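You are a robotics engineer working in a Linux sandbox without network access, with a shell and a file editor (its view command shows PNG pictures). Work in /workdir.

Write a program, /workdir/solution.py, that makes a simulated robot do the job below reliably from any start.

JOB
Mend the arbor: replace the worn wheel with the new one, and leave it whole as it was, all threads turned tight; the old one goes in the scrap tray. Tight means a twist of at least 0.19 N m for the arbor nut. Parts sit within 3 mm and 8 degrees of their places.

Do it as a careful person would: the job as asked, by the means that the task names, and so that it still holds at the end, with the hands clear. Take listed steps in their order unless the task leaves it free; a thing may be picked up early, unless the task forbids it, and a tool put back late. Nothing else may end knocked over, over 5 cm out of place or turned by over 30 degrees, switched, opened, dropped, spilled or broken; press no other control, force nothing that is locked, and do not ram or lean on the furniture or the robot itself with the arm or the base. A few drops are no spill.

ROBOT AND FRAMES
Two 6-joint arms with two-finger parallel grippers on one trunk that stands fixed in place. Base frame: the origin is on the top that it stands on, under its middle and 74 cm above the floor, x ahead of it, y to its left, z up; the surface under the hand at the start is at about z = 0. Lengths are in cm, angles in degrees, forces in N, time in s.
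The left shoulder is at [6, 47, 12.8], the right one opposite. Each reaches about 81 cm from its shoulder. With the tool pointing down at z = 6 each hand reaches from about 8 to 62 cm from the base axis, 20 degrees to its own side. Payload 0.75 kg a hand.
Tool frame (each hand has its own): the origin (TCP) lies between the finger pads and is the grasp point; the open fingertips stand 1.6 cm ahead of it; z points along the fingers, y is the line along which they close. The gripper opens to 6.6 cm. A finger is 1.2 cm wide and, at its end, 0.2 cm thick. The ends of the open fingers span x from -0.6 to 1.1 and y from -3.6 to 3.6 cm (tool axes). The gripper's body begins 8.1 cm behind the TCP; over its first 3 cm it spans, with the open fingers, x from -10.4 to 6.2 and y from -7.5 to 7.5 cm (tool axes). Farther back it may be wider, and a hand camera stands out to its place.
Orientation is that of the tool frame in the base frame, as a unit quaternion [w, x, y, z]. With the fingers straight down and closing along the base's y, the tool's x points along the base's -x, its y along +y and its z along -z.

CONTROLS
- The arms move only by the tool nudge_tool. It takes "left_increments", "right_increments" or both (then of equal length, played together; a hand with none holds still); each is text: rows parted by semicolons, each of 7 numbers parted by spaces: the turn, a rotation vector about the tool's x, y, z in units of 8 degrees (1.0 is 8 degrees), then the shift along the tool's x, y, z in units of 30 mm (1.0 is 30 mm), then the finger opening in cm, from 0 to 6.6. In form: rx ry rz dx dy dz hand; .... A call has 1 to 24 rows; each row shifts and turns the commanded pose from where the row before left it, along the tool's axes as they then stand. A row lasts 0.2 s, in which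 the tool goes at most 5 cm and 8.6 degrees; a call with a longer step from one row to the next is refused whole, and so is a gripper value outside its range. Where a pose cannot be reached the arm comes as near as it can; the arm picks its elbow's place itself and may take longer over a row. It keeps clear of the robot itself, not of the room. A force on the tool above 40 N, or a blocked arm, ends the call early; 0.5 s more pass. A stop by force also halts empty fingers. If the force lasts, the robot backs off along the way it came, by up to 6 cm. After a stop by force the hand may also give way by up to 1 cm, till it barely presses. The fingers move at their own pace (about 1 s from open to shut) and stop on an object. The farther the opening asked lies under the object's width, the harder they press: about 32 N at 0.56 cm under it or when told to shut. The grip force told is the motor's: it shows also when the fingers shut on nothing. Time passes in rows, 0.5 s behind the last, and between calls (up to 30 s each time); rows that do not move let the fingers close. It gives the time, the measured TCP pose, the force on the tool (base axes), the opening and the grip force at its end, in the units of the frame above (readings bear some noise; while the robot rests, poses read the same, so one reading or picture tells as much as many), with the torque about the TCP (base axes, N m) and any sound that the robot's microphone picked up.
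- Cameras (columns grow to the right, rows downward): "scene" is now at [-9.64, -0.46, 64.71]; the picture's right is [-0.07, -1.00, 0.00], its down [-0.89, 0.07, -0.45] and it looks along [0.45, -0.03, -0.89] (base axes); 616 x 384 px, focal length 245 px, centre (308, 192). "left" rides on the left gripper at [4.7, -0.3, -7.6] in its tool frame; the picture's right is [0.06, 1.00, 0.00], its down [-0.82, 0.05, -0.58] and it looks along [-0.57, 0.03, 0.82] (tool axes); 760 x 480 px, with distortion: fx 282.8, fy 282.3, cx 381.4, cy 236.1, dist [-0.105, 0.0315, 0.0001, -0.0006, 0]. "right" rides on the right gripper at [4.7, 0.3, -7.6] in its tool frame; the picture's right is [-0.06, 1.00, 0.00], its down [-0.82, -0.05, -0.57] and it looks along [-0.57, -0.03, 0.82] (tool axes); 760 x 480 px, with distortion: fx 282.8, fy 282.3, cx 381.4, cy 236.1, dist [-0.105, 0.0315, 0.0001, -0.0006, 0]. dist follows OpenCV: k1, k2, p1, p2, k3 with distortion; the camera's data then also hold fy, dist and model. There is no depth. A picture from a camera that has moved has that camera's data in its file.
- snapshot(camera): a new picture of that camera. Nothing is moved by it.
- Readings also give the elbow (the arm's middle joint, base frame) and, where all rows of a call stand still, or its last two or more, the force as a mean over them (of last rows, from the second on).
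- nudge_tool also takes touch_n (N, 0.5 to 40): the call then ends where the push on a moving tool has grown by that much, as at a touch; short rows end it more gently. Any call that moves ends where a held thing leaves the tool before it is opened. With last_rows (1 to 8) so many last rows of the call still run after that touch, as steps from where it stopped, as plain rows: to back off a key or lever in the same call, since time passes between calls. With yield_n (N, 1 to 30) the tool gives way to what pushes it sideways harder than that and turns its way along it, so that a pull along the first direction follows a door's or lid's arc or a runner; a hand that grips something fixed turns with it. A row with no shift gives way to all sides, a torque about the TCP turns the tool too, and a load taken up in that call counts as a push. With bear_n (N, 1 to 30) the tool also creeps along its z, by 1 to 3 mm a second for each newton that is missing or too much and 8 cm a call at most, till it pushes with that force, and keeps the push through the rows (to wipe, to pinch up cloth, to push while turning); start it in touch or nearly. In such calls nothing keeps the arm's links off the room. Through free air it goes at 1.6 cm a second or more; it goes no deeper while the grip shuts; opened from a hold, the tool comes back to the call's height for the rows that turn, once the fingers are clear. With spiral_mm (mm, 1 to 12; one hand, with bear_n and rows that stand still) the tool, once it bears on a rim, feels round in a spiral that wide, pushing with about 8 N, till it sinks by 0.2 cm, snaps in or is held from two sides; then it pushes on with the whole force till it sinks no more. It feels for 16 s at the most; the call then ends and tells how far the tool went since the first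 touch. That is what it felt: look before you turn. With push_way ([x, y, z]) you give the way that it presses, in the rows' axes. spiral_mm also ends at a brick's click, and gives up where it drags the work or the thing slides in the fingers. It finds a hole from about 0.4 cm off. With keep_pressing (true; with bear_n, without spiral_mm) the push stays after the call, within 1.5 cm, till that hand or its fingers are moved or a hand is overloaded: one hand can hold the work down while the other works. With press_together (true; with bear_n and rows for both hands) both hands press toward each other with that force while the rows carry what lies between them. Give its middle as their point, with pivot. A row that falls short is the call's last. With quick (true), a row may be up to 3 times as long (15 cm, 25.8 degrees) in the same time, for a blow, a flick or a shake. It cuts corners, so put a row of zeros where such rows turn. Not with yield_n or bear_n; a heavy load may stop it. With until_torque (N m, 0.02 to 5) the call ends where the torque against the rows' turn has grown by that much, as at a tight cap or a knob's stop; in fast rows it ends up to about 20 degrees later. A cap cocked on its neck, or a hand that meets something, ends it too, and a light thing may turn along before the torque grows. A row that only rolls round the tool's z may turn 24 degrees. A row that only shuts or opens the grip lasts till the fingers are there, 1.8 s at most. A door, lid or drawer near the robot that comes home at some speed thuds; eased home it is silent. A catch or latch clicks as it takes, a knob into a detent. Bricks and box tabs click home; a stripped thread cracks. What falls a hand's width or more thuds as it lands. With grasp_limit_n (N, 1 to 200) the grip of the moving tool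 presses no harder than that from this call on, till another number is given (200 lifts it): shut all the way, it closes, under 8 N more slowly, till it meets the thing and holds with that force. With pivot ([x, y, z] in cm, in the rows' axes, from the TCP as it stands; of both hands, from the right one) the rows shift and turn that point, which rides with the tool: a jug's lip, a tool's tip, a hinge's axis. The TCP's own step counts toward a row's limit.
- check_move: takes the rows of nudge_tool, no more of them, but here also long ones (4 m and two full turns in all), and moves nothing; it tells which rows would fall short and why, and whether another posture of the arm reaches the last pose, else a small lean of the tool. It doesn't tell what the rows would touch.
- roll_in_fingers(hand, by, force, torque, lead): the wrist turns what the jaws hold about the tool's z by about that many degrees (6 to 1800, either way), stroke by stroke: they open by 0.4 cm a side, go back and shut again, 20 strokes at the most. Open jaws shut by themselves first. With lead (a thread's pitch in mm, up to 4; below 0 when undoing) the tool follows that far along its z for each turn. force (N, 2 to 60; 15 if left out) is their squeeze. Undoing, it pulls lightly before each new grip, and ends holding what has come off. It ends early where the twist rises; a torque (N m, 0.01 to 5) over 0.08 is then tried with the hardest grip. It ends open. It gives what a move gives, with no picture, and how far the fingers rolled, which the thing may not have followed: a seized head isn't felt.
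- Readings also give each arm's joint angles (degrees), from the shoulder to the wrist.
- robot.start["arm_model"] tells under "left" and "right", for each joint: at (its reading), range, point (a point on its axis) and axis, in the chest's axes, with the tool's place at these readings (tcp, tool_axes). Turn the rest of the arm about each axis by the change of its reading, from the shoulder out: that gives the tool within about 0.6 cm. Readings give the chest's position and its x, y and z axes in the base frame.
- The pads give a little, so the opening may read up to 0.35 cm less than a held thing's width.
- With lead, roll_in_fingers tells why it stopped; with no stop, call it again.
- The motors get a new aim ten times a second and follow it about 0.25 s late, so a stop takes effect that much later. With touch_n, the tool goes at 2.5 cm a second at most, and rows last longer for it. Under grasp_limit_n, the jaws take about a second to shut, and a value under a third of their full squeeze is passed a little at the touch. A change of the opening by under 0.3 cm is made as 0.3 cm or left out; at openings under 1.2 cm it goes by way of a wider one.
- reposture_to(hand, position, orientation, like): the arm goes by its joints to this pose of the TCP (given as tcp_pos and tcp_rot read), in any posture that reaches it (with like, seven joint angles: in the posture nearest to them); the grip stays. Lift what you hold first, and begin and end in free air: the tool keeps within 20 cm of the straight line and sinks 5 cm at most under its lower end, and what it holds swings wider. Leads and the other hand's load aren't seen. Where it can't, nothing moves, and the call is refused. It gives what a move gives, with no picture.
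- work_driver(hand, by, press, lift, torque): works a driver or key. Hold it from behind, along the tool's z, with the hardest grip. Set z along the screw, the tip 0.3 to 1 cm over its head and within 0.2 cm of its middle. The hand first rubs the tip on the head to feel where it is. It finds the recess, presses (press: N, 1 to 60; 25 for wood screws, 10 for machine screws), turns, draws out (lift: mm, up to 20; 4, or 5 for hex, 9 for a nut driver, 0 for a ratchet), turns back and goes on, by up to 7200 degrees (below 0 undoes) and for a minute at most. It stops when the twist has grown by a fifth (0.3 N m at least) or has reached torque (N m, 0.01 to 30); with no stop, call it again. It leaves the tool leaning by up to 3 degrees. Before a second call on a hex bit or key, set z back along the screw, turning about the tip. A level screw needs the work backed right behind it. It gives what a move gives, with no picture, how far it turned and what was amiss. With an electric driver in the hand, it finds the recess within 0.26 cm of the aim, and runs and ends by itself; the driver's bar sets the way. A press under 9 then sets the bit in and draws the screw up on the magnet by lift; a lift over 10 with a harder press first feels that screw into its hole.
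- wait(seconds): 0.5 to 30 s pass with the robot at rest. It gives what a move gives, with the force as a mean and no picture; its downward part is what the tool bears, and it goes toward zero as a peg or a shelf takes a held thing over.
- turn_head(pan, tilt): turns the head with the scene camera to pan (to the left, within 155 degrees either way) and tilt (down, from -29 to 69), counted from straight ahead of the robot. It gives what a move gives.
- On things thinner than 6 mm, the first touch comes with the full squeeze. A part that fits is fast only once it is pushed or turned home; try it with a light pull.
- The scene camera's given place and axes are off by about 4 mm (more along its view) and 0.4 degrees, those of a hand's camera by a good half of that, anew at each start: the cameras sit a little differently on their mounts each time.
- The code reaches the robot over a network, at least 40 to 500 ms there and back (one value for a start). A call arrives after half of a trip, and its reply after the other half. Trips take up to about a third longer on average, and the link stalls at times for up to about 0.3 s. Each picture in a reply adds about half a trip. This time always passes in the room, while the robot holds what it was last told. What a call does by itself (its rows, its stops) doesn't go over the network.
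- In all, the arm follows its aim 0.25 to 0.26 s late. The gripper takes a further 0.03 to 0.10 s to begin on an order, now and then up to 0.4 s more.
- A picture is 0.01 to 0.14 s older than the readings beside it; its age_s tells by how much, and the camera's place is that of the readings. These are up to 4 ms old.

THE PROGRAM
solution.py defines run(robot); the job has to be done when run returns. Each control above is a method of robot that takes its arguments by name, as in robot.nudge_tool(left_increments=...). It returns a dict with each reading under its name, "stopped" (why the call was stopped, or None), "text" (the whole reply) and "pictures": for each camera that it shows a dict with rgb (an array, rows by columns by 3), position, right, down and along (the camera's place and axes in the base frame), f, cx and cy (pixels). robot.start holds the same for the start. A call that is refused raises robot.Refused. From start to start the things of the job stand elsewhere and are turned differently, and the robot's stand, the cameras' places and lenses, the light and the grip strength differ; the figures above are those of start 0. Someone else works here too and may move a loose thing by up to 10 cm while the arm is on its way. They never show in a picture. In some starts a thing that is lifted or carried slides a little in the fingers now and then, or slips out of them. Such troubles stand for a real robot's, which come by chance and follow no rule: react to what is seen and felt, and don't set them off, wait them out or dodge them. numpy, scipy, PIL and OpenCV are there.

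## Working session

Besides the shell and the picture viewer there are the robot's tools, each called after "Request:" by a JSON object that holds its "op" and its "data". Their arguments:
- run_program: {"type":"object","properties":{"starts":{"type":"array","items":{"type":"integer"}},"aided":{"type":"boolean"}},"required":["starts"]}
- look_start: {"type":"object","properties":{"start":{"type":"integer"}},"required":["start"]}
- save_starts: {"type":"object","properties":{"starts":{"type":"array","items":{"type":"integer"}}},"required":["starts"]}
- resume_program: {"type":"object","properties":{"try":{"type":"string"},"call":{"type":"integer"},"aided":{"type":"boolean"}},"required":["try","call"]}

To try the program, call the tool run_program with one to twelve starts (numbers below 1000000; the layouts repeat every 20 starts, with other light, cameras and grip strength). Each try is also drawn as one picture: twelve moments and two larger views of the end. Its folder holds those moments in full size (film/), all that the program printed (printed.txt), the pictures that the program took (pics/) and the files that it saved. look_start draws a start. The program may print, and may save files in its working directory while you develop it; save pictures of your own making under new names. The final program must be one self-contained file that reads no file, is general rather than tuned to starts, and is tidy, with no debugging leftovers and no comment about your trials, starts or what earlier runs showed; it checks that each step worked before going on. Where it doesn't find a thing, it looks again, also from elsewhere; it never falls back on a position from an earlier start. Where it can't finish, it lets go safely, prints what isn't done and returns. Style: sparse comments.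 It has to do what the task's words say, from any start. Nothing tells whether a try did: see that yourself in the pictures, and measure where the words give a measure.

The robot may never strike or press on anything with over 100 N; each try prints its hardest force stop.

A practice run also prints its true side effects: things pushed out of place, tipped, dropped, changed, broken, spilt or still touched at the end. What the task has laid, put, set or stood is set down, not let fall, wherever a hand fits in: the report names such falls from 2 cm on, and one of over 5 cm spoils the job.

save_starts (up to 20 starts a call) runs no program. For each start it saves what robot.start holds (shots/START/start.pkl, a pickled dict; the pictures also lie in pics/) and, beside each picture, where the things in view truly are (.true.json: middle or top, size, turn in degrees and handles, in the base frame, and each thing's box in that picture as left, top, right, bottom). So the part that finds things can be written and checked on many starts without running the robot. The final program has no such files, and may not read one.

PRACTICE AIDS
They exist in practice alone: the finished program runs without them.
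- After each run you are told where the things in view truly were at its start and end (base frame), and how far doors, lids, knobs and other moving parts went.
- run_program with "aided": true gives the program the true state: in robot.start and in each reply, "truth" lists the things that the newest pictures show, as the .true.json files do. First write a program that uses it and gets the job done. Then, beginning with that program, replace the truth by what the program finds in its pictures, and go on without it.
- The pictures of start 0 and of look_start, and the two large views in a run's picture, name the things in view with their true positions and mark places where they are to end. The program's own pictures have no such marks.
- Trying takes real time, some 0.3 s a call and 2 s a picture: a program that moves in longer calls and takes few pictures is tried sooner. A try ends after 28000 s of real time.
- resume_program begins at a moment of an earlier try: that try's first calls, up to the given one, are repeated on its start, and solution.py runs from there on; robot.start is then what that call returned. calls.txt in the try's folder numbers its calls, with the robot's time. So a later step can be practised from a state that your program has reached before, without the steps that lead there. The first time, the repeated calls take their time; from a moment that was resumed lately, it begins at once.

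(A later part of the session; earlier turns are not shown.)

Request:
{"op": "run_program", "data": {"starts": [24,20,23,25,26,28,30,31,32,34,35,36], "aided": true}}

```text
start 24: the program ran to its end; ended at 767 s after 490 calls; force stops 0; side effects: none; picture: runs/023_start24/film.png
truly, at the start (base frame, cm): new wheel middle [18.6, 9.1, 0.8], turned 9.0 degrees; blue wheel middle [27.0, 5.0, 8.5], turned -90.0 degrees; arbor flange middle [27.0, 5.0, 9.6], turned -90.0 degrees; arbor nut middle [27.0, 5.0, 10.9], turned -90.0 degrees; thread cap middle [27.0, 5.0, 12.7], turned -90.0 degrees; worn wheel middle [27.0, 5.0, 5.2], turned -90.0 degrees; scrap tray top [27.0, -15.0, 0.4], turned -90.0 degrees; scrap tray middle [27.0, -15.0, 1.4], turned -90.0 degrees; leaflet middle [47.8, 9.7, 13.3], turned -81.0 degrees
truly, at the end (base frame, cm): arbor flange middle [27.0, 5.0, 3.9], turned -90.0 degrees; new wheel middle [27.0, 4.9, 5.2], turned 11.0 degrees; wheel spacer middle [27.0, 4.9, 6.9], turned -89.0 degrees; blue wheel middle [27.0, 5.0, 8.5], turned -14.0 degrees; arbor flange middle [27.0, 5.0, 9.6], turned -81.0 degrees; arbor nut middle [27.0, 5.0, 10.9], turned -81.0 degrees; thread cap middle [27.0, 5.0, 12.7], turned -91.0 degrees; worn wheel middle [27.4, -15.2, 1.2], turned 180.0 degrees; scrap tray top [27.0, -15.0, 0.4], turned -90.0 degrees; leaflet middle [47.8, 9.7, 13.3], turned -81.0 degrees; scrap tray middle [27.0, -15.0, 1.4], turned -90.0 degrees
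the fingers did not close on the blue wheel; trying again | the nut has slid in the fingers; trying again t 767.2

start 20: the program ran to its end; ended at 708 s after 422 calls; force stops 0; side effects: none; picture: runs/023_start20/film.png
truly, at the start (base frame, cm): new wheel middle [9.7, 16.3, 0.8], turned 22.0 degrees; blue wheel middle [22.0, 10.0, 8.5], turned -90.0 degrees; arbor flange middle [22.0, 10.0, 9.6], turned -90.0 degrees; arbor nut middle [22.0, 10.0, 10.9], turned -90.0 degrees; thread cap middle [22.0, 10.0, 12.7], turned -90.0 degrees; worn wheel middle [22.0, 10.0, 5.2], turned -90.0 degrees; scrap tray top [22.0, -10.0, 0.4], turned -90.0 degrees; scrap tray middle [22.0, -10.0, 1.4], turned -90.0 degrees; leaflet middle [54.9, 2.7, 13.3], turned -80.0 degrees
truly, at the end (base frame, cm): new wheel middle [22.0, 10.0, 5.2], turned 37.0 degrees; blue wheel middle [22.0, 9.9, 8.5], turned -91.0 degrees; arbor flange middle [22.0, 10.0, 9.6], turned -90.0 degrees; arbor nut middle [22.0, 10.0, 10.9], turned -146.0 degrees; thread cap middle [22.0, 10.0, 12.7], turned -90.0 degrees; worn wheel middle [22.8, -10.7, 1.2], turned 179.0 degrees; scrap tray top [22.0, -10.0, 0.4], turned -90.0 degrees; scrap tray middle [22.0, -10.0, 1.4], turned -90.0 degrees; leaflet middle [54.9, 2.7, 13.3], turned -80.0 degrees
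 t 707.9

start 23: the program ran to its end; ended at 668 s after 420 calls; force stops 0; side effects: none; picture: runs/023_start23/film.png
truly, at the start (base frame, cm): new wheel middle [5.2, 13.1, 0.8], turned -67.0 degrees; blue wheel middle [22.0, 10.0, 8.5], turned -90.0 degrees; arbor flange middle [22.0, 10.0, 9.6], turned -90.0 degrees; arbor nut middle [22.0, 10.0, 10.9], turned -90.0 degrees; thread cap middle [22.0, 10.0, 12.7], turned -90.0 degrees; worn wheel middle [22.0, 10.0, 5.2], turned -90.0 degrees; scrap tray top [22.0, -10.0, 0.4], turned -90.0 degrees; leaflet middle [51.3, 11.6, 13.3], turned -79.0 degrees; scrap tray middle [22.0, -10.0, 1.4], turned -90.0 degrees
truly, at the end (base frame, cm): new wheel middle [22.0, 10.0, 5.2], turned -67.0 degrees; blue wheel middle [22.0, 10.1, 8.5], turned -90.0 degrees; arbor flange middle [22.0, 10.1, 9.6], turned -89.0 degrees; arbor nut middle [22.0, 10.0, 10.9], turned -139.0 degrees; thread cap middle [22.0, 10.0, 12.7], turned -89.0 degrees; worn wheel middle [22.6, -10.2, 1.2], turned 176.0 degrees; scrap tray top [22.0, -10.0, 0.4], turned -90.0 degrees; leaflet middle [51.3, 11.6, 13.3], turned -79.0 degrees; scrap tray middle [22.0, -10.0, 1.4], turned -90.0 degrees
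 t 667.7

start 25: the program ran to its end; ended at 728 s after 463 calls; force stops 0; side effects: none; picture: runs/023_start25/film.png
truly, at the start (base frame, cm): new wheel middle [30.0, 22.4, 0.8], turned -174.0 degrees; blue wheel middle [22.0, 10.0, 8.5], turned -90.0 degrees; arbor flange middle [22.0, 10.0, 9.6], turned -90.0 degrees; arbor nut middle [22.0, 10.0, 10.9], turned -90.0 degrees; thread cap middle [22.0, 10.0, 12.7], turned -90.0 degrees; worn wheel middle [22.0, 10.0, 5.2], turned -90.0 degrees; scrap tray top [22.0, -10.0, 0.4], turned -90.0 degrees; scrap tray middle [22.0, -10.0, 1.4], turned -90.0 degrees; leaflet middle [50.9, 17.5, 13.3], turned -101.0 degrees
truly, at the end (base frame, cm): arbor flange middle [22.0, 10.0, 3.9], turned -90.0 degrees; new wheel middle [22.0, 10.0, 5.2], turned -108.0 degrees; blue wheel middle [22.0, 10.0, 8.5], turned -90.0 degrees; arbor flange middle [21.9, 10.0, 9.6], turned -90.0 degrees; arbor nut middle [22.0, 10.0, 10.9], turned 179.0 degrees; thread cap middle [22.0, 10.0, 12.7], turned -90.0 degrees; worn wheel middle [22.7, -10.4, 1.2], turned -180.0 degrees; scrap tray top [22.0, -10.0, 0.4], turned -90.0 degrees; leaflet middle [50.9, 17.5, 13.3], turned -101.0 degrees; scrap tray middle [22.0, -10.0, 1.4], turned -90.0 degrees
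the blue wheel left the fingers; trying again | the new wheel left the fingers; trying again t 727.7

start 26: the program ran to its end; ended at 696 s after 432 calls; force stops 0; side effects: none; picture: runs/023_start26/film.png
truly, at the start (base frame, cm): new wheel middle [16.3, 19.9, 0.8], turned -47.0 degrees; blue wheel middle [27.0, 10.0, 8.5], turned -90.0 degrees; arbor flange middle [27.0, 10.0, 9.6], turned -90.0 degrees; arbor nut middle [27.0, 10.0, 10.9], turned -90.0 degrees; thread cap middle [27.0, 10.0, 12.7], turned -90.0 degrees; worn wheel middle [27.0, 10.0, 5.2], turned -90.0 degrees; scrap tray top [27.0, -10.0, 0.4], turned -90.0 degrees; scrap tray middle [27.0, -10.0, 1.4], turned -90.0 degrees; leaflet middle [52.2, 7.4, 13.3], turned -92.0 degrees
truly, at the end (base frame, cm): arbor flange middle [27.0, 10.0, 3.9], turned -90.0 degrees; new wheel middle [27.0, 10.0, 5.2], turned -63.0 degrees; wheel spacer middle [27.0, 10.0, 6.9], turned -91.0 degrees; blue wheel middle [27.0, 10.0, 8.5], turned -90.0 degrees; arbor flange middle [27.0, 10.0, 9.6], turned -91.0 degrees; arbor nut middle [27.0, 10.0, 10.9], turned -157.0 degrees; thread cap middle [27.0, 10.0, 12.7], turned -92.0 degrees; worn wheel middle [28.0, -10.0, 1.2], turned 180.0 degrees; scrap tray top [27.0, -10.0, 0.4], turned -90.0 degrees; leaflet middle [52.2, 7.4, 13.3], turned -92.0 degrees; scrap tray middle [27.0, -10.0, 1.4], turned -90.0 degrees
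 t 695.6

start 28: the program ran to its end; ended at 625 s after 424 calls; force stops 1, the hardest at 40 N; side effects: none; picture: runs/023_start28/film.png
truly, at the start (base frame, cm): new wheel middle [12.2, 23.8, 0.8], turned -9.0 degrees; blue wheel middle [22.0, 10.0, 8.5], turned -90.0 degrees; arbor flange middle [22.0, 10.0, 9.6], turned -90.0 degrees; arbor nut middle [22.0, 10.0, 10.9], turned -90.0 degrees; thread cap middle [22.0, 10.0, 12.7], turned -90.0 degrees; worn wheel middle [22.0, 10.0, 5.2], turned -90.0 degrees; scrap tray top [22.0, -10.0, 0.4], turned -90.0 degrees; scrap tray middle [22.0, -10.0, 1.4], turned -90.0 degrees; leaflet middle [49.9, 5.3, 13.3], turned -74.0 degrees
truly, at the end (base frame, cm): new wheel middle [22.0, 10.0, 5.2], turned -13.0 degrees; blue wheel middle [22.0, 10.0, 8.5], turned -90.0 degrees; arbor flange middle [22.0, 10.1, 9.6], turned -90.0 degrees; arbor nut middle [22.0, 10.0, 10.9], turned -145.0 degrees; thread cap middle [22.0, 10.0, 12.7], turned -89.0 degrees; worn wheel middle [22.9, -10.9, 1.2], turned 180.0 degrees; scrap tray top [22.0, -10.0, 0.4], turned -90.0 degrees; leaflet middle [49.9, 5.3, 13.3], turned -74.0 degrees; scrap tray middle [22.0, -10.0, 1.4], turned -90.0 degrees
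 t 625.1

start 30: the program ran to its end; ended at 706 s after 438 calls; force stops 0; side effects: none; picture: runs/023_start30/film.png
truly, at the start (base frame, cm): new wheel middle [16.9, 32.1, 0.8], turned -9.0 degrees; blue wheel middle [22.0, 5.0, 8.5], turned -90.0 degrees; arbor flange middle [22.0, 5.0, 9.6], turned -90.0 degrees; arbor nut middle [22.0, 5.0, 10.9], turned -90.0 degrees; thread cap middle [22.0, 5.0, 12.7], turned -90.0 degrees; worn wheel middle [22.0, 5.0, 5.2], turned -90.0 degrees; scrap tray top [22.0, -15.0, 0.4], turned -90.0 degrees; leaflet middle [47.2, 8.5, 13.3], turned -96.0 degrees; scrap tray middle [22.0, -15.0, 1.4], turned -90.0 degrees
truly, at the end (base frame, cm): new wheel middle [22.0, 5.0, 5.2], turned -9.0 degrees; blue wheel middle [22.0, 4.9, 8.5], turned -90.0 degrees; arbor flange middle [22.0, 5.1, 9.6], turned -91.0 degrees; arbor nut middle [22.0, 5.0, 10.9], turned -150.0 degrees; thread cap middle [22.0, 5.0, 12.7], turned -90.0 degrees; worn wheel middle [22.5, -14.4, 1.2], turned 180.0 degrees; scrap tray top [22.0, -15.0, 0.4], turned -90.0 degrees; leaflet middle [47.2, 8.5, 13.3], turned -96.0 degrees; scrap tray middle [22.0, -15.0, 1.4], turned -90.0 degrees
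 t 706.1

start 31: the program ran to its end; ended at 694 s after 440 calls; force stops 0; side effects: none; picture: runs/023_start31/film.png
truly, at the start (base frame, cm): new wheel middle [33.9, 23.6, 0.8], turned -130.0 degrees; blue wheel middle [27.0, 10.0, 8.5], turned -90.0 degrees; arbor flange middle [27.0, 10.0, 9.6], turned -90.0 degrees; arbor nut middle [27.0, 10.0, 10.9], turned -90.0 degrees; thread cap middle [27.0, 10.0, 12.7], turned -90.0 degrees; worn wheel middle [27.0, 10.0, 5.2], turned -90.0 degrees; scrap tray top [27.0, -10.0, 0.4], turned -90.0 degrees; scrap tray middle [27.0, -10.0, 1.4], turned -90.0 degrees; leaflet middle [56.4, 17.7, 13.3], turned -98.0 degrees
truly, at the end (base frame, cm): arbor flange middle [27.0, 10.0, 3.9], turned -90.0 degrees; new wheel middle [27.0, 9.9, 5.2], turned 35.0 degrees; wheel spacer middle [27.0, 10.0, 6.9], turned -91.0 degrees; blue wheel middle [27.0, 10.0, 8.5], turned -90.0 degrees; arbor flange middle [27.0, 10.1, 9.6], turned -91.0 degrees; arbor nut middle [27.0, 10.0, 10.9], turned -170.0 degrees; thread cap middle [27.0, 10.0, 12.7], turned -91.0 degrees; worn wheel middle [27.9, -10.4, 1.2], turned 178.0 degrees; scrap tray top [27.0, -10.0, 0.4], turned -90.0 degrees; leaflet middle [56.4, 17.7, 13.3], turned -98.0 degrees; scrap tray middle [27.0, -10.0, 1.4], turned -90.0 degrees
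 t 693.8

start 32: the program ran to its end; ended at 668 s after 450 calls; force stops 0; side effects: none; picture: runs/023_start32/film.png
truly, at the start (base frame, cm): new wheel middle [28.5, 28.3, 0.8], turned 59.0 degrees; blue wheel middle [22.0, 10.0, 8.5], turned -90.0 degrees; arbor flange middle [22.0, 10.0, 9.6], turned -90.0 degrees; arbor nut middle [22.0, 10.0, 10.9], turned -90.0 degrees; thread cap middle [22.0, 10.0, 12.7], turned -90.0 degrees; worn wheel middle [22.0, 10.0, 5.2], turned -90.0 degrees; scrap tray top [22.0, -10.0, 0.4], turned -90.0 degrees; scrap tray middle [22.0, -10.0, 1.4], turned -90.0 degrees; leaflet middle [52.0, 28.0, 13.3], turned -100.0 degrees
truly, at the end (base frame, cm): new wheel middle [22.0, 10.0, 5.2], turned -140.0 degrees; blue wheel middle [22.0, 10.0, 8.5], turned -104.0 degrees; arbor flange middle [22.0, 10.0, 9.6], turned -105.0 degrees; arbor nut middle [22.0, 10.0, 10.9], turned -139.0 degrees; thread cap middle [22.0, 10.0, 12.7], turned -90.0 degrees; worn wheel middle [23.0, -10.7, 1.2], turned -180.0 degrees; scrap tray top [22.0, -10.0, 0.4], turned -90.0 degrees; leaflet middle [52.0, 28.0, 13.3], turned -100.0 degrees; scrap tray middle [22.0, -10.0, 1.4], turned -90.0 degrees
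 t 667.5

start 34: the program ran to its end; ended at 673 s after 430 calls; force stops 0; side effects: none; picture: runs/023_start34/film.png
truly, at the start (base frame, cm): new wheel middle [7.8, 18.0, 0.8], turned 9.0 degrees; blue wheel middle [22.0, 10.0, 8.5], turned -90.0 degrees; arbor flange middle [22.0, 10.0, 9.6], turned -90.0 degrees; arbor nut middle [22.0, 10.0, 10.9], turned -90.0 degrees; thread cap middle [22.0, 10.0, 12.7], turned -90.0 degrees; worn wheel middle [22.0, 10.0, 5.2], turned -90.0 degrees; scrap tray top [22.0, -10.0, 0.4], turned -90.0 degrees; leaflet middle [45.3, 20.2, 13.3], turned -97.0 degrees; scrap tray middle [22.0, -10.0, 1.4], turned -90.0 degrees
truly, at the end (base frame, cm): new wheel middle [22.0, 10.0, 5.2], turned 12.0 degrees; blue wheel middle [22.1, 10.0, 8.5], turned -93.0 degrees; arbor flange middle [22.0, 9.9, 9.6], turned -89.0 degrees; arbor nut middle [22.0, 10.0, 10.9], turned -148.0 degrees; thread cap middle [22.0, 10.0, 12.7], turned -90.0 degrees; worn wheel middle [22.6, -10.6, 1.2], turned 180.0 degrees; scrap tray top [22.0, -10.0, 0.4], turned -90.0 degrees; leaflet middle [45.3, 20.2, 13.3], turned -97.0 degrees; scrap tray middle [22.0, -10.0, 1.4], turned -90.0 degrees
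 t 673.1

start 35: the program ran to its end; ended at 600 s after 403 calls; force stops 0; side effects: none; picture: runs/023_start35/film.png
truly, at the start (base frame, cm): new wheel middle [20.2, 32.4, 0.8], turned 61.0 degrees; blue wheel middle [22.0, 10.0, 8.5], turned -90.0 degrees; arbor flange middle [22.0, 10.0, 9.6], turned -90.0 degrees; arbor nut middle [22.0, 10.0, 10.9], turned -90.0 degrees; thread cap middle [22.0, 10.0, 12.7], turned -90.0 degrees; worn wheel middle [22.0, 10.0, 5.2], turned -90.0 degrees; scrap tray top [22.0, -10.0, 0.4], turned -90.0 degrees; leaflet middle [45.0, 7.4, 13.3], turned -106.0 degrees; scrap tray middle [22.0, -10.0, 1.4], turned -90.0 degrees
truly, at the end (base frame, cm): arbor flange middle [22.0, 10.0, 3.9], turned -90.0 degrees; new wheel middle [22.0, 9.9, 5.2], turned 62.0 degrees; wheel spacer middle [22.0, 10.0, 6.9], turned -90.0 degrees; blue wheel middle [22.0, 10.0, 8.5], turned -91.0 degrees; arbor flange middle [22.1, 9.9, 9.6], turned -90.0 degrees; arbor nut middle [22.0, 10.0, 10.9], turned -172.0 degrees; thread cap middle [22.0, 10.0, 12.7], turned -91.0 degrees; worn wheel middle [22.6, -11.1, 1.2], turned 179.0 degrees; scrap tray top [22.0, -10.0, 0.4], turned -90.0 degrees; leaflet middle [45.0, 7.4, 13.3], turned -106.0 degrees; scrap tray middle [22.0, -10.0, 1.4], turned -90.0 degrees
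 t 600.3

start 36: the program ran to its end; ended at 707 s after 434 calls; force stops 1, the hardest at 44 N; side effects: none; picture: runs/023_start36/film.png
truly, at the start (base frame, cm): new wheel middle [27.1, 23.8, 0.8], turned -38.0 degrees; blue wheel middle [22.0, 10.0, 8.5], turned -90.0 degrees; arbor flange middle [22.0, 10.0, 9.6], turned -90.0 degrees; arbor nut middle [22.0, 10.0, 10.9], turned -90.0 degrees; thread cap middle [22.0, 10.0, 12.7], turned -90.0 degrees; worn wheel middle [22.0, 10.0, 5.2], turned -90.0 degrees; scrap tray top [22.0, -10.0, 0.4], turned -90.0 degrees; leaflet middle [49.3, 18.8, 13.3], turned -102.0 degrees; scrap tray middle [22.0, -10.0, 1.4], turned -90.0 degrees
truly, at the end (base frame, cm): arbor flange middle [22.0, 10.0, 3.9], turned -90.0 degrees; new wheel middle [22.0, 10.0, 5.2], turned 51.0 degrees; blue wheel middle [22.0, 10.0, 8.5], turned -144.0 degrees; arbor flange middle [22.0, 9.9, 9.6], turned -90.0 degrees; arbor nut middle [22.0, 10.0, 10.9], turned -146.0 degrees; thread cap middle [22.0, 10.0, 12.7], turned -91.0 degrees; worn wheel middle [22.8, -11.2, 1.2], turned 180.0 degrees; scrap tray top [22.0, -10.0, 0.4], turned -90.0 degrees; leaflet middle [49.3, 18.8, 13.3], turned -102.0 degrees; scrap tray middle [22.0, -10.0, 1.4], turned -90.0 degrees
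the blue wheel left the fingers; trying again t 707.0
```

```bash
cd /workdir; for s in 24 20 23 25 26 28 30 31 32 34 35 36; do echo "== $s: strokes off $(awk '/STEP 2/,/STEP 3/' runs/023_start$s/debug.txt | grep -c close_on) on $(awk '/STEP 11/,/STEP 12/' runs/023_start$s/debug.txt | grep -c close_on) spirals $(grep -c 'first touch' runs/023_start$s/debug.txt)"; grep -h "turn_home\|nut_lifts\|force on the\|40 N\|height_on_shaft L.* nut" runs/023_start$s/debug.txt | cut -c1-170; done
```

```text
== 24: strokes off 12 on 13 spirals 2
    nut_lifts  -> True #122 t182 [ 0.02  0.08 14.28] z [-0.5  0.4] yaw 85 F [ 0.3 -1.3 -6.1] T [-0.21, -0.03, -0.01] w 3.7 g 32.0
    turn_home  -> True #458 t718 [ 0.04  0.08 12.56] z [-0.2 -0.9] yaw -10 F [ 2.2 -4.8  1.2] T [0.31, 0.02, 0.73] w 3.55 g 28.7
      height_on_shaft L56 nut 0.07
== 20: strokes off 12 on 12 spirals 2
    nut_lifts  -> True #123 t201 [ 0.04  0.12 13.99] z [0.  0.2] yaw 85 F [ 0.7 -2.  -3.5] T [0.11, 0.06, -0.02] w 3.55 g 30.9
    turn_home  -> True #393 t662 [-0.26  0.01 12.38] z [-0.6  0.3] yaw -4 F [ 0.  -1.  -0.4] T [0.11, -0.01, 0.62] w 3.55 g 29.4
      height_on_shaft L45 nut 0.05
== 23: strokes off 12 on 12 spirals 0
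    nut_lifts  -> True #125 t189 [-0.11 -0.05 14.21] z [0.2 0.3] yaw 85 F [ 2.  -2.6 -7.1] T [-0.2, -0.05, -0.01] w 3.57 g 27.4
    turn_home  -> True #391 t627 [ 0.49 -0.07 12.32] z [ 0.4 -0.1] yaw 4 F [ 0.2 -0.2  0. ] T [0.17, 0.17, 0.46] w 3.57 g 27.9
      height_on_shaft L45 nut 0.04
== 25: strokes off 12 on 12 spirals 0
    nut_lifts  -> True #117 t181 [ 0.02  0.   14.33] z [-0.4  0.3] yaw 85 F [-0.8  1.  -5.1] T [-0.1, -0.12, -0.04] w 3.67 g 32.2
    turn_home  -> True #440 t694 [ 0.16 -0.03 12.46] z [-0.1 -0.7] yaw -2 F [-0.6 -0.3  1. ] T [0.12, 0.13, 0.55] w 3.54 g 30.1
      height_on_shaft L59 nut 0.06
== 26: strokes off 12 on 12 spirals 0
    nut_lifts  -> True #128 t196 [-0.03 -0.04 14.4 ] z [-0.7  0.4] yaw 85 F [ 1.  -2.5 -6.9] T [-0.23, -0.1, 0.04] w 3.69 g 30.3
    turn_home  -> True #404 t654 [-0.04 -0.12 12.43] z [-0.2 -0.7] yaw 21 F [-0.8 -1.1  0.8] T [-0.05, 0.07, 0.74] w 3.56 g 27.7
      height_on_shaft L47 nut 0.1
== 28: strokes off 12 on 12 spirals 2
    nut_lifts  -> True #124 t169 [ 0.02  0.01 14.49] z [-0.6  0.2] yaw 85 F [-0.5 -1.6 -6.1] T [-0.18, -0.13, -0.01] w 3.67 g 32.5
    turn_home  -> True #395 t572 [-0.1  -0.13 12.28] z [ 0.1 -0.3] yaw -2 F [-1.2 -1.9  3.3] T [0.29, -0.09, 0.62] w 3.56 g 32.3
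      height_on_shaft L45 nut 0.09
      >> #418 heard: snap / stopped in row 14 (left hand): the force on the tool passed its limit at 40 N (the readings are from after the stop); the commanded pose is no
== 30: strokes off 12 on 12 spirals 2
    nut_lifts  -> True #119 t186 [ 0.    0.03 14.07] z [-0.6  0.3] yaw 85 F [ 0.3 -0.5 -6. ] T [-0.17, -0.12, -0.02] w 3.64 g 32.1
    turn_home  -> True #409 t660 [ 0.05  0.09 12.43] z [-0.5 -0.4] yaw -5 F [-1.  -0.6 -0.1] T [0.3, 0.12, 0.45] w 3.56 g 27.4
      height_on_shaft L45 nut 0.1
== 31: strokes off 12 on 12 spirals 1
    nut_lifts  -> True #120 t185 [-0.04 -0.02 14.05] z [-0.3  0.1] yaw 85 F [ 3.4 -6.3 -6. ] T [-0.2, -0.14, 0.0] w 3.71 g 32.2
    turn_home  -> True #411 t653 [ 0.36 -0.13 12.39] z [ 0.9 -0.4] yaw 9 F [ 0.4 -0.8 -2.3] T [0.06, 0.02, 0.46] w 3.55 g 29.3
      height_on_shaft L45 nut 0.06
== 32: strokes off 12 on 12 spirals 0
    nut_lifts  -> True #128 t183 [-0.09 -0.03 14.29] z [-0.4  0.2] yaw 85 F [ 1.4 -4.  -6.4] T [-0.2, -0.06, -0.02] w 3.56 g 31.1
    turn_home  -> True #421 t629 [ 0.36 -0.07 12.61] z [ 0.2 -0.5] yaw 5 F [ 0.4 -1.5 -0.5] T [0.04, 0.1, 0.47] w 3.56 g 26.9
      height_on_shaft L47 nut 0.08
== 34: strokes off 12 on 12 spirals 1
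    nut_lifts  -> True #127 t191 [-0.04  0.07 14.75] z [-0.1 -0.8] yaw 85 F [ 1.3 -3.1 -6.3] T [-0.21, -0.05, -0.01] w 3.66 g 30.8
    turn_home  -> True #400 t629 [ 0.17  0.04 12.44] z [ 0.3 -0.3] yaw -6 F [-1.1 -0.8 -0.1] T [0.2, -0.05, 0.66] w 3.56 g 27.9
      height_on_shaft L45 nut 0.07
== 35: strokes off 12 on 12 spirals 0
    nut_lifts  -> True #115 t166 [ 0.   -0.03 14.2 ] z [0.1 0.5] yaw 85 F [ 0.4 -1.5 -6.1] T [-0.28, -0.04, -0.01] w 3.68 g 31.0
    turn_home  -> True #375 t564 [ 0.06 -0.01 12.43] z [0.1 0.2] yaw 8 F [ 1.3 -3.5 -0.1] T [0.26, 0.04, 0.59] w 3.55 g 29.1
      height_on_shaft L45 nut 0.08
== 36: strokes off 12 on 12 spirals 1
    nut_lifts  -> True #120 t183 [ 0.04  0.12 14.18] z [-0.4  0.6] yaw 85 F [ 0.7 -0.6 -6.4] T [-0.15, -0.06, -0.02] w 3.55 g 32.1
    turn_home  -> True #405 t650 [-0.17  0.01 12.3 ] z [-0.4 -0. ] yaw -5 F [ 0.5 -3.2  0.7] T [0.08, 0.02, 0.5] w 3.59 g 29.5
      height_on_shaft L53 nut 0.07
      >> #428 heard: snap / stopped in row 11 (left hand): the force on the tool passed its limit at 44 N (the readings are from after the stop); the commanded pose is no
```

```bash
cd /workdir && grep -n -B22 -A28 "did not close on the blue wheel; try" runs/023_start24/debug.txt | cut -c1-200; grep -n -B14 -A25 "slid in the fingers; try" runs/023_start24/debug.txt | cut -c1-200
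```

```text
138-      sighted L35 [-0.02  0.17 -0.23] [-0.27 -0.15  0.02]
139-    slide_on  #266 t402 [-0.02 -0.13 14.69] z [ 0.2 -1. ] yaw 0 F [ 2.8 -4.2  2.5] T [0.2, 0.08, -0.01] w 3.53 g 32.7
140-      >> #267 stopped in row 9 (left hand): touch
141-      >> #268 stopped in row 3 (left hand): touch
142-    slide_down  #269 t409 [0.03 0.12 8.11] z [-0.  -0.1] yaw 0 F [-1.2  1.2  4.7] T [0.14, 0.04, -0.06] w 3.53 g 33.2
143-      sighted L36 [ 0.01 -0.19  0.18] [ 0.31  0.11 -0.18]
144-      height_on_shaft L36 spacer 0.09
145-    put_on spacer #273 t412 [ 0.06 -0.17 10.44] z [-0.1  0.1] yaw -0 F [ 4.9 -8.7  0.4] T [0.04, 0.09, 0.02] w 5.04 g 0.1
146-STATE 8 273
147-STEP 9 put the blue wheel on
148-      best_grasp L36 blue wheel [-0.  0.]
149-      find_lying L37 blue wheel 2.46 c0.44 [ 0.63 20.28  0.78] t0/11
150-      find_lying L38 blue wheel 
151-      find_lying L38 cap 1.42 c0.93 [ 0.55 12.72  0.8 ] t0/-156
152-      find_lying L38 blue wheel 
153-    approach blue wheel #277 t419 [ 0.59 20.17  4.41] z [ 0.6 -0.4] yaw -0 F [ 0.5 -0.7  4. ] T [0.04, 0.13, 0.03] w 6.6 g 0.1
154-  !! close_on blue wheel the fingers did not close on the blue wheel
155-     #284 t427 [ 0.68 20.18  2.03] z [0.4 0.2] yaw 0 F [ 0.7 -1.4  3.5] T [0.09, 0.16, 0.05] w 4.99 g 0.0
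156-  !! pick blue wheel the fingers did not close on the blue wheel
157-     #284 t427 [ 0.68 20.18  2.03] z [0.4 0.2] yaw 0 F [ 0.7 -1.4  3.5] T [0.09, 0.16, 0.05] w 4.99 g 0.0
158-  !! fetch blue wheel the fingers did not close on the blue wheel
159-     #284 t427 [ 0.68 20.18  2.03] z [0.4 0.2] yaw 0 F [ 0.7 -1.4  3.5] T [0.09, 0.16, 0.05] w 4.99 g 0.0
160:the fingers did not close on the blue wheel; trying again
161-    recover blue wheel #286 t430 [ 0.44 20.26  5.96] z [0.  0.2] yaw -0 F [ 0.2  0.  -4.8] T [-0.17, -0.07, 0.05] w 6.6 g 0.0
162-      best_grasp L38 blue wheel [30.  0.]
163-      find_lying L39 blue wheel 
164-      find_lying L39 cap 1.94 c0.94 [ 0.5  12.8   0.79] t0/-132
165-      find_lying L39 blue wheel 2.17 c0.44 [ 3.14 26.75  0.81] t0/145 | 2.15 c0.44 [ 3.06 26.68  0.96] t1/33 | 2.13 c0.44 [ 3.06 26.68  0.98] t1/-30
166-      best_grasp L39 blue wheel [-75.   0.]
167-      find_lying L40 blue wheel 2.44 c0.44 [ 3.03 26.62  0.93] t2/-90 | 2.44 c0.44 [ 3.03 26.62  0.92] t2/-99 | 2.43 c0.44 [ 3.03 26.62  0.92] t2/-52
168-      find_lying L41 blue wheel 2.33 c0.48 [ 3.03 26.64  0.93] t1/-95 | 2.30 c0.48 [ 3.03 26.64  0.93] t1/-64 | 2.30 c0.48 [ 3.03 26.63  0.9 ] t0/-90
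169-    approach blue wheel #292 t444 [ 3.04 26.55  4.72] z [ 0.2 -0.5] yaw -75 F [ 1.1 -0.3  3. ] T [0.06, 0.2, 0.07] w 6.6 g 0.2
170-    close_on blue wheel #299 t455 [ 2.98 26.76  2.14] z [-0.1 -0.1] yaw -75 F [-0.7  1.2  2.2] T [-0.13, -0.18, 0.0] w 5.52 g 32.2
171-    pick blue wheel #300 t456 [ 2.89 26.81  5.63] z [-0.4  0.1] yaw -75 F [ 0.4  0.1 -6.5] T [-0.07, -0.13, -0.01] w 5.52 g 32.1
172-      find_held L42 blue wheel [0.21 0.02 1.83] slant 1.2
173-    fetch blue wheel #301 t456 [ 2.89 26.81  5.63] z [-0.4  0.1] yaw -75 F [ 0.4  0.1 -6.5] T [-0.07, -0.13, -0.01] w 5.52 g 32.1
174-      find_held L43 blue wheel [0.24 0.01 2.43] slant 2.8
175-      sighted L43 [0.05 0.11 0.01] [-0.12 -0.04  0.17]
176-    slide_on  #309 t469 [-0.18  0.14 14.58] z [2.8 0.2] yaw 0 F [-0.3 -0.4  2. ] T [0.1, 0.13, 0.07] w 5.52 g 31.2
177-      >> #310 stopped in row 12 (left hand): touch
178-    slide_down  #310 t473 [-0.16  0.03 10.31] z [3.  0.2] yaw 0 F [ 0.4 -1.3  3.1] T [-0.23, -0.02, -0.07] w 5.52 g 31.5
179-      sighted L44 [-0.07 -0.03 -0.03] [-0.16  0.13 -0.04]
180-      height_on_shaft L44 blue wheel 0.02
181-    put_on blue wheel #314 t476 [ 0.03  0.12 12.99] z [ 0.  -0.5] yaw 0 F [-3.7  8.4 -3. ] T [-0.01, -0.1, -0.03] w 6.6 g 0.1
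182-STATE 9 314
183-STEP 10 put the flange on
184-      best_grasp L44 flange [-0.  0.]
185-      find_lying L45 flange 1.88 c1.00 [-12.99  11.43   0.47] t0/60
186-      find_lying L46 flange 1.10 c1.00 [-12.99  11.5    0.6 ] t0/56
187-    approach flange #318 t482 [-12.92  11.31   4.  ] z [ 0.1 -0.1] yaw -0 F [ 0.7 -1.4  2.8] T [0.15, 0.02, -0.06] w 5.5 g 0.0
188-    close_on flange #325 t490 [-12.94  11.29   1.94] z [ 0.1 -0. ] yaw 0 F [-0.6 -0.8  5.8] T [0.24, -0.01, 0.0] w 3.91 g 32.6
200-STEP 11 put the nut on
201-      best_grasp L48 nut [-0.  0.]
202-      find_lying L49 nut 1.59 c0.99 [-5.39 12.81  1.06] t0/-137
203-      find_lying L50 nut 1.64 c1.00 [-5.46 12.86  1.23] t0/-104
204-    approach nut #343 t516 [-5.21 12.56  4.54] z [ 0.4 -0.4] yaw 0 F [-0.4 -1.3  3. ] T [0.17, 0.04, 0.0] w 5.4 g 0.0
205-    close_on nut #346 t520 [-5.54 12.88  2.07] z [0. 0.] yaw 0 F [0.3 0.9 2.3] T [-0.21, -0.1, 0.01] w 3.7 g 32.7
206-    pick nut #347 t522 [-5.67 13.    5.38] z [-0.3  0.5] yaw 0 F [-0.8  0.7 -6.5] T [-0.14, -0.16, -0.01] w 3.7 g 32.6
207-    fetch nut #347 t522 [-5.67 13.    5.38] z [-0.3  0.5] yaw 0 F [-0.8  0.7 -6.5] T [-0.14, -0.16, -0.01] w 3.7 g 32.6
208-      find_held L51 nut [-0.37  0.02  2.54] slant -10.8
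209-      sighted L51 [-0.04  0.02 -0.03] [-0.02 -0.04  0.26]
210-  !! slide_on  the nut has slid in the fingers
211-     #349 t525 [ 0.18  0.1  16.42] z [-0.1  0.3] yaw 0 F [-4.5 10.5 -4.6] T [-0.13, -0.1, -0.02] w 3.7 g 32.4
212-  !! put_on nut the nut has slid in the fingers
213-     #349 t525 [ 0.18  0.1  16.42] z [-0.1  0.3] yaw 0 F [-4.5 10.5 -4.6] T [-0.13, -0.1, -0.02] w 3.7 g 32.4
214:the nut has slid in the fingers; trying again
215-      free_place L51 [-7.  11.5  0. ] 90 lean 11
216-      find_held L52 nut [-0.33  0.02  2.51] slant -9.3
217-    set_down  #356 t538 [-6.81 12.1   6.43] z [ -0.4 -10.4] yaw 90 F [-1.2 -0.2 -5. ] T [-0.16, 0.02, 0.09] w 5.28 g 0.2
218-    park  #356 t538 [-6.81 12.1   6.43] z [ -0.4 -10.4] yaw 90 F [-1.2 -0.2 -5. ] T [-0.16, 0.02, 0.09] w 5.28 g 0.2
219-    recover nut #356 t538 [-6.81 12.1   6.43] z [ -0.4 -10.4] yaw 90 F [-1.2 -0.2 -5. ] T [-0.16, 0.02, 0.09] w 5.28 g 0.2
220-      best_grasp L52 nut [15.  0.]
221-      find_lying L53 nut 1.67 c0.99 [-6.76 10.88  1.01] t0/-84
222-      find_lying L54 nut 1.68 c1.00 [-6.87 10.93  1.2 ] t0/-114
223-    approach nut #360 t544 [-6.64 10.98  4.38] z [ 0.3 -0. ] yaw 15 F [ 0.8 -1.8  3.3] T [0.17, 0.06, 0.04] w 5.28 g 0.1
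224-    close_on nut #363 t549 [-6.93 10.82  2.12] z [-0.   0.1] yaw 15 F [ 1.8 -1.5  5.9] T [0.27, 0.09, -0.01] w 3.65 g 31.5
225-    pick nut #364 t551 [-6.85 11.19  5.35] z [-0.3  0.5] yaw 15 F [-0.6  0.9 -6.1] T [-0.09, -0.1, -0.04] w 3.65 g 32.8
226-    fetch nut #364 t551 [-6.85 11.19  5.35] z [-0.3  0.5] yaw 15 F [-0.6  0.9 -6.1] T [-0.09, -0.1, -0.04] w 3.65 g 32.8
227-      find_held L55 nut [0.18 0.01 1.99] slant -0.1
228-      sighted L55 [0.01 0.01 0.02] [ 0.07 -0.08 -0.06]
229-      >> #372 stopped in row 3 (left hand): touch
230-      >> #373 the left tool went since the first touch: [0.07, -0.02, -0.38]
231-    slide_on  #374 t580 [-0.14  0.05 12.89] z [-0.1  0.6] yaw -3 F [-10.4  12.5  11.6] T [-0.23, 0.2, -0.52] w 3.55 g 29.9
232-    slide_down  #374 t580 [-0.14  0.05 12.89] z [-0.1  0.6] yaw -3 F [-10.4  12.5  11.6] T [-0.23, 0.2, -0.52] w 3.55 g 29.9
233-    close_on nut #380 t588 [-0.13 -0.09 13.5 ] z [-0.2 -0.3] yaw 85 F [ 0.6 -1.4  0.7] T [0.13, 0.13, -0.02] w 3.72 g 32.7
234-    close_on nut #388 t600 [-0.1   0.   13.57] z [ 0.1 -0.4] yaw 85 F [-2.9  4.5  0.1] T [0.13, -0.08, -0.03] w 3.67 g 32.7
235-    close_on nut #396 t613 [-0.09 -0.01 13.42] z [-0.1 -0.4] yaw 85 F [-4.1  7.1  0.1] T [0.01, 0.17, 0.04] w 3.62 g 32.4
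236-    close_on nut #403 t626 [-0.09  0.01 13.28] z [-0.3 -0.4] yaw 85 F [-5.9 11.1  0.2] T [-0.26, -0.29, 0.05] w 3.67 g 32.7
237-    close_on nut #410 t638 [-0.08  0.07 13.4 ] z [-0.1 -0.3] yaw 85 F [-4.5  9.7  0.6] T [-0.17, -0.19, 0.0] w 3.72 g 32.4
238-    close_on nut #417 t650 [-0.1   0.05 13.12] z [ 0.  -0.3] yaw 85 F [-5.  10.3  0.1] T [-0.11, -0.13, 0.03] w 3.7 g 31.8
239-    close_on nut #424 t662 [-0.09  0.09 13.09] z [-0.1 -0.3] yaw 85 F [-5.7 10.9 -0.9] T [-0.19, -0.16, -0.03] w 3.62 g 32.3
```

```bash
cd /workdir && for s in 25 36; do grep -n -B5 -A22 "left the fingers; try" runs/023_start$s/debug.txt | cut -c1-200; done
```

```text
65-    reach_down blue wheel #155 t235 [-0.03  0.03  9.68] z [ 0.3 -0. ] yaw -0 F [ 1.  -1.2  2.6] T [0.18, -0.01, 0.0] w 6.59 g 0.1
66-    close_on blue wheel #156 t237 [-0.03  0.04  9.68] z [ 0.  -0.1] yaw -0 F [ 0.3 -1.5  3.4] T [-0.01, -0.13, 0.0] w 5.7 g 32.3
67-      >> #157 stopped in row 5 (left hand): the held thing left the tool; the commanded pose is now the measured one
68-  !! draw_off  the blue wheel left the fingers
69-     #157 t240 [-0.08  0.14 12.57] z [-0.2  0.1] yaw 0 F [ 0.6  0.2 -0.5] T [0.07, -0.02, -0.02] w 4.97 g 0.0
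70:the blue wheel left the fingers; trying again
71-      sighted L17 [0.22 0.11 0.04] [-0.25  0.84 -0.02]
72-      height_on_shaft L17 blue wheel -0.0
73-    recover blue wheel #161 t244 [ 0.31  0.1  17.02] z [-0.8 -0.3] yaw 0 F [ 1.7 -5.8 -0.3] T [0.15, 0.15, 0.03] w 6.56 g 0.1
74-      sighted L18 [-0.19 -0.1   0.03] [ 0.3  -0.61  0.  ]
75-      sighted L19 [ 0.01 -0.   -0.1 ] [ 0.09  0.03 -0.04]
76-    reach_down blue wheel #169 t252 [0.02 0.05 9.73] z [-0.1  0.2] yaw 0 F [0.3 0.9 1.1] T [-0.17, -0.08, -0.03] w 6.56 g 0.0
77-    close_on blue wheel #170 t254 [0.   0.07 9.68] z [-0.2  0.4] yaw 0 F [-0.8  0.5 -0.3] T [-0.21, -0.03, -0.03] w 5.7 g 32.5
78-    draw_off  #171 t258 [-0.01  0.04 16.01] z [-0.1  0.5] yaw 0 F [ 0.6 -1.2 -6.3] T [-0.2, 0.01, 0.01] w 5.7 g 32.7
79-      free_place L19 [ 0.5 20.5  0. ] 0 lean 0
80-      find_held L20 blue wheel [0.31 0.01 1.88] slant 0.8
81-      >> #175 stopped in row 7 (left hand): touch
82-    set_down  #177 t268 [ 0.18 20.57  6.29] z [-0.3  0.3] yaw -0 F [ 0.5  0.8 -4.8] T [-0.07, -0.17, -0.05] w 6.59 g 0.1
83-    park  #177 t268 [ 0.18 20.57  6.29] z [-0.3  0.3] yaw -0 F [ 0.5  0.8 -4.8] T [-0.07, -0.17, -0.05] w 6.59 g 0.1
84-STATE 4 177
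85-STEP 5 take the spacer off
86-      sighted L21 [-0.05 -0.07  0.06] [ 0.09 -0.19  0.06]
87-      sighted L22 [ 0.08  0.04 -0.02] [-0.19  0.26 -0.06]
88-    reach_down spacer #188 t282 [0.02 0.07 8.02] z [-0.  0.] yaw -0 F [-0.1  0.1  2.5] T [-0.1, 0.05, 0.04] w 5.1 g 0.0
89-    close_on spacer #189 t284 [0.02 0.06 7.96] z [0.2 0.2] yaw -0 F [-0.6  0.6  3.4] T [-0.29, -0.1, 0.02] w 3.54 g 32.3
90-    draw_off  #190 t289 [-0.06  0.14 15.96] z [-0.6  0.2] yaw -0 F [ 0.3 -0.8 -6.7] T [-0.12, -0.16, -0.01] w 3.54 g 32.5
91-      free_place L22 [-10.  19.   0.] 0 lean 0
92-      find_held L23 spacer [0.28 0.01 1.97] slant -0.2
--
124-      >> #233 stopped in row 17 (left hand): the held thing left the tool; the commanded pose is now the measured one
125-  !! slide_on  the new wheel left the fingers
126-     #233 t359 [ 2.8   4.66 16.42] z [0.5 0.3] yaw -57 F [ 2.6 -3.6  1.9] T [0.12, 0.14, 0.0] w 4.97 g 0.0
127-  !! put_on new wheel the new wheel left the fingers
128-     #233 t359 [ 2.8   4.66 16.42] z [0.5 0.3] yaw -57 F [ 2.6 -3.6  1.9] T [0.12, 0.14, 0.0] w 4.97 g 0.0
129:the new wheel left the fingers; trying again
130-      sighted L34 [ 0.09  0.03 -0.  ] [-0.09  0.36  0.05]
131-      height_on_shaft L34 new wheel None
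132-      sighted L35 [-0.05  0.01 -0.02] [ 0.03 -0.2  -0.08]
133-      height_on_shaft L35 new wheel None
134-      find_lying L36 cap 1.94 c0.89 [ 0.63 12.96  0.53] t0/-89
135-      find_lying L36 blue wheel 2.59 c0.44 [ 0.57 20.44  0.57] t0/86
136-      find_lying L36 worn wheel 2.42 c0.33 [  0.86 -20.7    0.97] t0/-106
137-      find_lying L36 new wheel 2.54 c0.39 [4.37 6.05 2.19] t0/162 | 2.45 c0.39 [4.47 6.09 1.87] t0/-162 | 2.40 c0.39 [4.42 6.1  2.16] t7/-132
138-      best_grasp L36 new wheel [60.  0.]
139-      find_lying L37 new wheel 2.48 c0.45 [4.3  6.08 2.32] t0/163 | 2.48 c0.45 [4.32 6.08 2.32] t3/168 | 2.46 c0.45 [4.31 6.1  2.29] t2/-112
140-      find_lying L38 new wheel 2.33 c0.48 [4.32 6.15 2.38] t1/-138 | 1.36 c0.44 [4.41 6.16 2.69] t14/-157 | 1.34 c0.45 [4.26 6.23 2.67] t14/-73
141-    approach new wheel #245 t382 [4.32 6.04 5.87] z [-0.1  0. ] yaw 60 F [ 0.1 -1.1  2.8] T [0.14, 0.02, -0.01] w 6.56 g 0.1
142-    search new wheel #245 t382 [4.32 6.04 5.87] z [-0.1  0. ] yaw 60 F [ 0.1 -1.1  2.8] T [0.14, 0.02, -0.01] w 6.56 g 0.1
143-    recover new wheel #245 t382 [4.32 6.04 5.87] z [-0.1  0. ] yaw 60 F [ 0.1 -1.1  2.8] T [0.14, 0.02, -0.01] w 6.56 g 0.1
144-      best_grasp L38 new wheel [60.  0.]
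145-      find_lying L39 new wheel 2.48 c0.45 [4.3  6.12 2.32] t0/175 | 2.46 c0.45 [4.31 6.14 2.28] t2/-110 | 2.42 c0.45 [4.33 6.17 2.2 ] t3/-121
146-      find_lying L40 new wheel 1.40 c0.45 [4.38 6.14 2.63] t13/-159 | 1.22 c0.44 [4.23 6.23 2.73] t17/-71 | 1.16 c0.39 [4.66 6.11 1.63] t15/149
147-    approach new wheel #249 t390 [4.28 6.08 5.98] z [-0.1  0. ] yaw 60 F [ 1.3 -0.9  1.7] T [0.13, 0.0, -0.02] w 6.56 g 0.0
148-    close_on new wheel #253 t399 [4.48 6.05 3.72] z [ 0.4 -0.2] yaw 21 F [ 1.2 -1.5  5. ] T [-0.02, -0.1, -0.03] w 5.56 g 32.3
149-    pick new wheel #254 t400 [4.31 6.19 6.98] z [-0.5  0.4] yaw 21 F [ 0.4 -1.6 -7.1] T [-0.08, -0.16, -0.04] w 5.56 g 32.4
150-      find_held L41 new wheel [0.51 0.02 2.05] slant 1.4
151-    fetch new wheel #255 t400 [4.31 6.19 6.98] z [-0.5  0.4] yaw 21 F [ 0.4 -1.6 -7.1] T [-0.08, -0.16, -0.04] w 5.56 g 32.4
69-      >> #158 stopped in row 6 (left hand): the held thing left the tool; the commanded pose is now the measured one
70-  !! set_down  the blue wheel left the fingers
71-     #158 t242 [-0.14  6.91 15.7 ] z [-0.1 -1. ] yaw -0 F [ 0.3 -1.5  1.2] T [0.15, 0.15, -0.02] w 5.02 g 0.1
72-  !! park  the blue wheel left the fingers
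73-     #158 t242 [-0.14  6.91 15.7 ] z [-0.1 -1. ] yaw -0 F [ 0.3 -1.5  1.2] T [0.15, 0.15, -0.02] w 5.02 g 0.1
74:the blue wheel left the fingers; trying again
75-      sighted L17 [-0.08  0.08  0.05] [-0.2  -0.25 -0.23]
76-      height_on_shaft L17 blue wheel None
77-      sighted L18 [ 0.09 -0.04 -0.02] [0.13 0.38 0.15]
78-      height_on_shaft L18 blue wheel None
79-      find_lying L19 new wheel 2.49 c0.46 [ 5.21 13.94  0.66] t0/113
80-      find_lying L19 cap 1.97 c0.91 [-2.31 12.95  0.61] t0/-91
81-      find_lying L19 blue wheel 2.60 c0.46 [-1.12 23.11  0.54] t0/91 | 2.59 c0.45 [-1.16 22.89  0.87] t2/77 | 2.58 c0.45 [-1.15 22.9   0.85] t2/103
82-      best_grasp L19 blue wheel [-0.  0.]
83-      find_lying L20 blue wheel 2.52 c0.47 [-1.37 23.2   0.68] t2/-2 | 2.52 c0.47 [-1.37 23.2   0.68] t2/-1 | 2.50 c0.46 [-1.37 23.2   0.69] t3/-43
84-      find_lying L21 blue wheel 2.49 c0.46 [-1.4  23.19  0.65] t0/-20 | 2.00 c0.43 [-1.55 23.28  1.08] t6/-39 | 1.72 c0.43 [-1.53 23.29  1.19] t11/-85
85-    approach blue wheel #170 t263 [-1.38 23.31  4.22] z [-0.4 -0.2] yaw 0 F [0.1 0.2 3.4] T [0.15, 0.13, -0.06] w 6.59 g 0.0
86-    search blue wheel #170 t263 [-1.38 23.31  4.22] z [-0.4 -0.2] yaw 0 F [0.1 0.2 3.4] T [0.15, 0.13, -0.06] w 6.59 g 0.0
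87-    recover blue wheel #170 t263 [-1.38 23.31  4.22] z [-0.4 -0.2] yaw 0 F [0.1 0.2 3.4] T [0.15, 0.13, -0.06] w 6.59 g 0.0
88-      best_grasp L21 blue wheel [-0.  0.]
89-      find_lying L22 blue wheel 2.55 c0.43 [-1.39 23.18  0.67] t2/-7 | 2.52 c0.44 [-1.37 23.18  0.61] t0/-13 | 2.51 c0.43 [-1.39 23.18  0.67] t2/-7
90-      find_lying L23 blue wheel 2.47 c0.46 [-1.4  23.2   0.68] t0/-17 | 1.93 c0.43 [-1.56 23.29  1.17] t7/-51 | 1.70 c0.42 [-1.54 23.28  1.19] t12/-87
91-    approach blue wheel #174 t271 [-1.38 23.19  4.17] z [ 0.1 -0.3] yaw 0 F [0.1 0.4 2.8] T [0.19, 0.13, -0.04] w 6.59 g 0.0
92-    close_on blue wheel #177 t277 [-1.46 23.2   1.93] z [0.3 0.5] yaw -0 F [-0.5  1.5 10.1] T [-0.08, 0.3, 0.01] w 5.66 g 32.4
93-    pick blue wheel #178 t279 [-1.42 23.06  5.51] z [ 0.2 -0.3] yaw 0 F [ 1.4 -0.5 -5.7] T [-0.11, -0.21, -0.02] w 5.66 g 32.5
94-      find_held L24 blue wheel [0.29 0.   1.85] slant 1.5
95-    fetch blue wheel #179 t279 [-1.42 23.06  5.51] z [ 0.2 -0.3] yaw 0 F [ 1.4 -0.5 -5.7] T [-0.11, -0.21, -0.02] w 5.66 g 32.5
96-      free_place L24 [-1.  20.5  0. ] 0 lean 0
```

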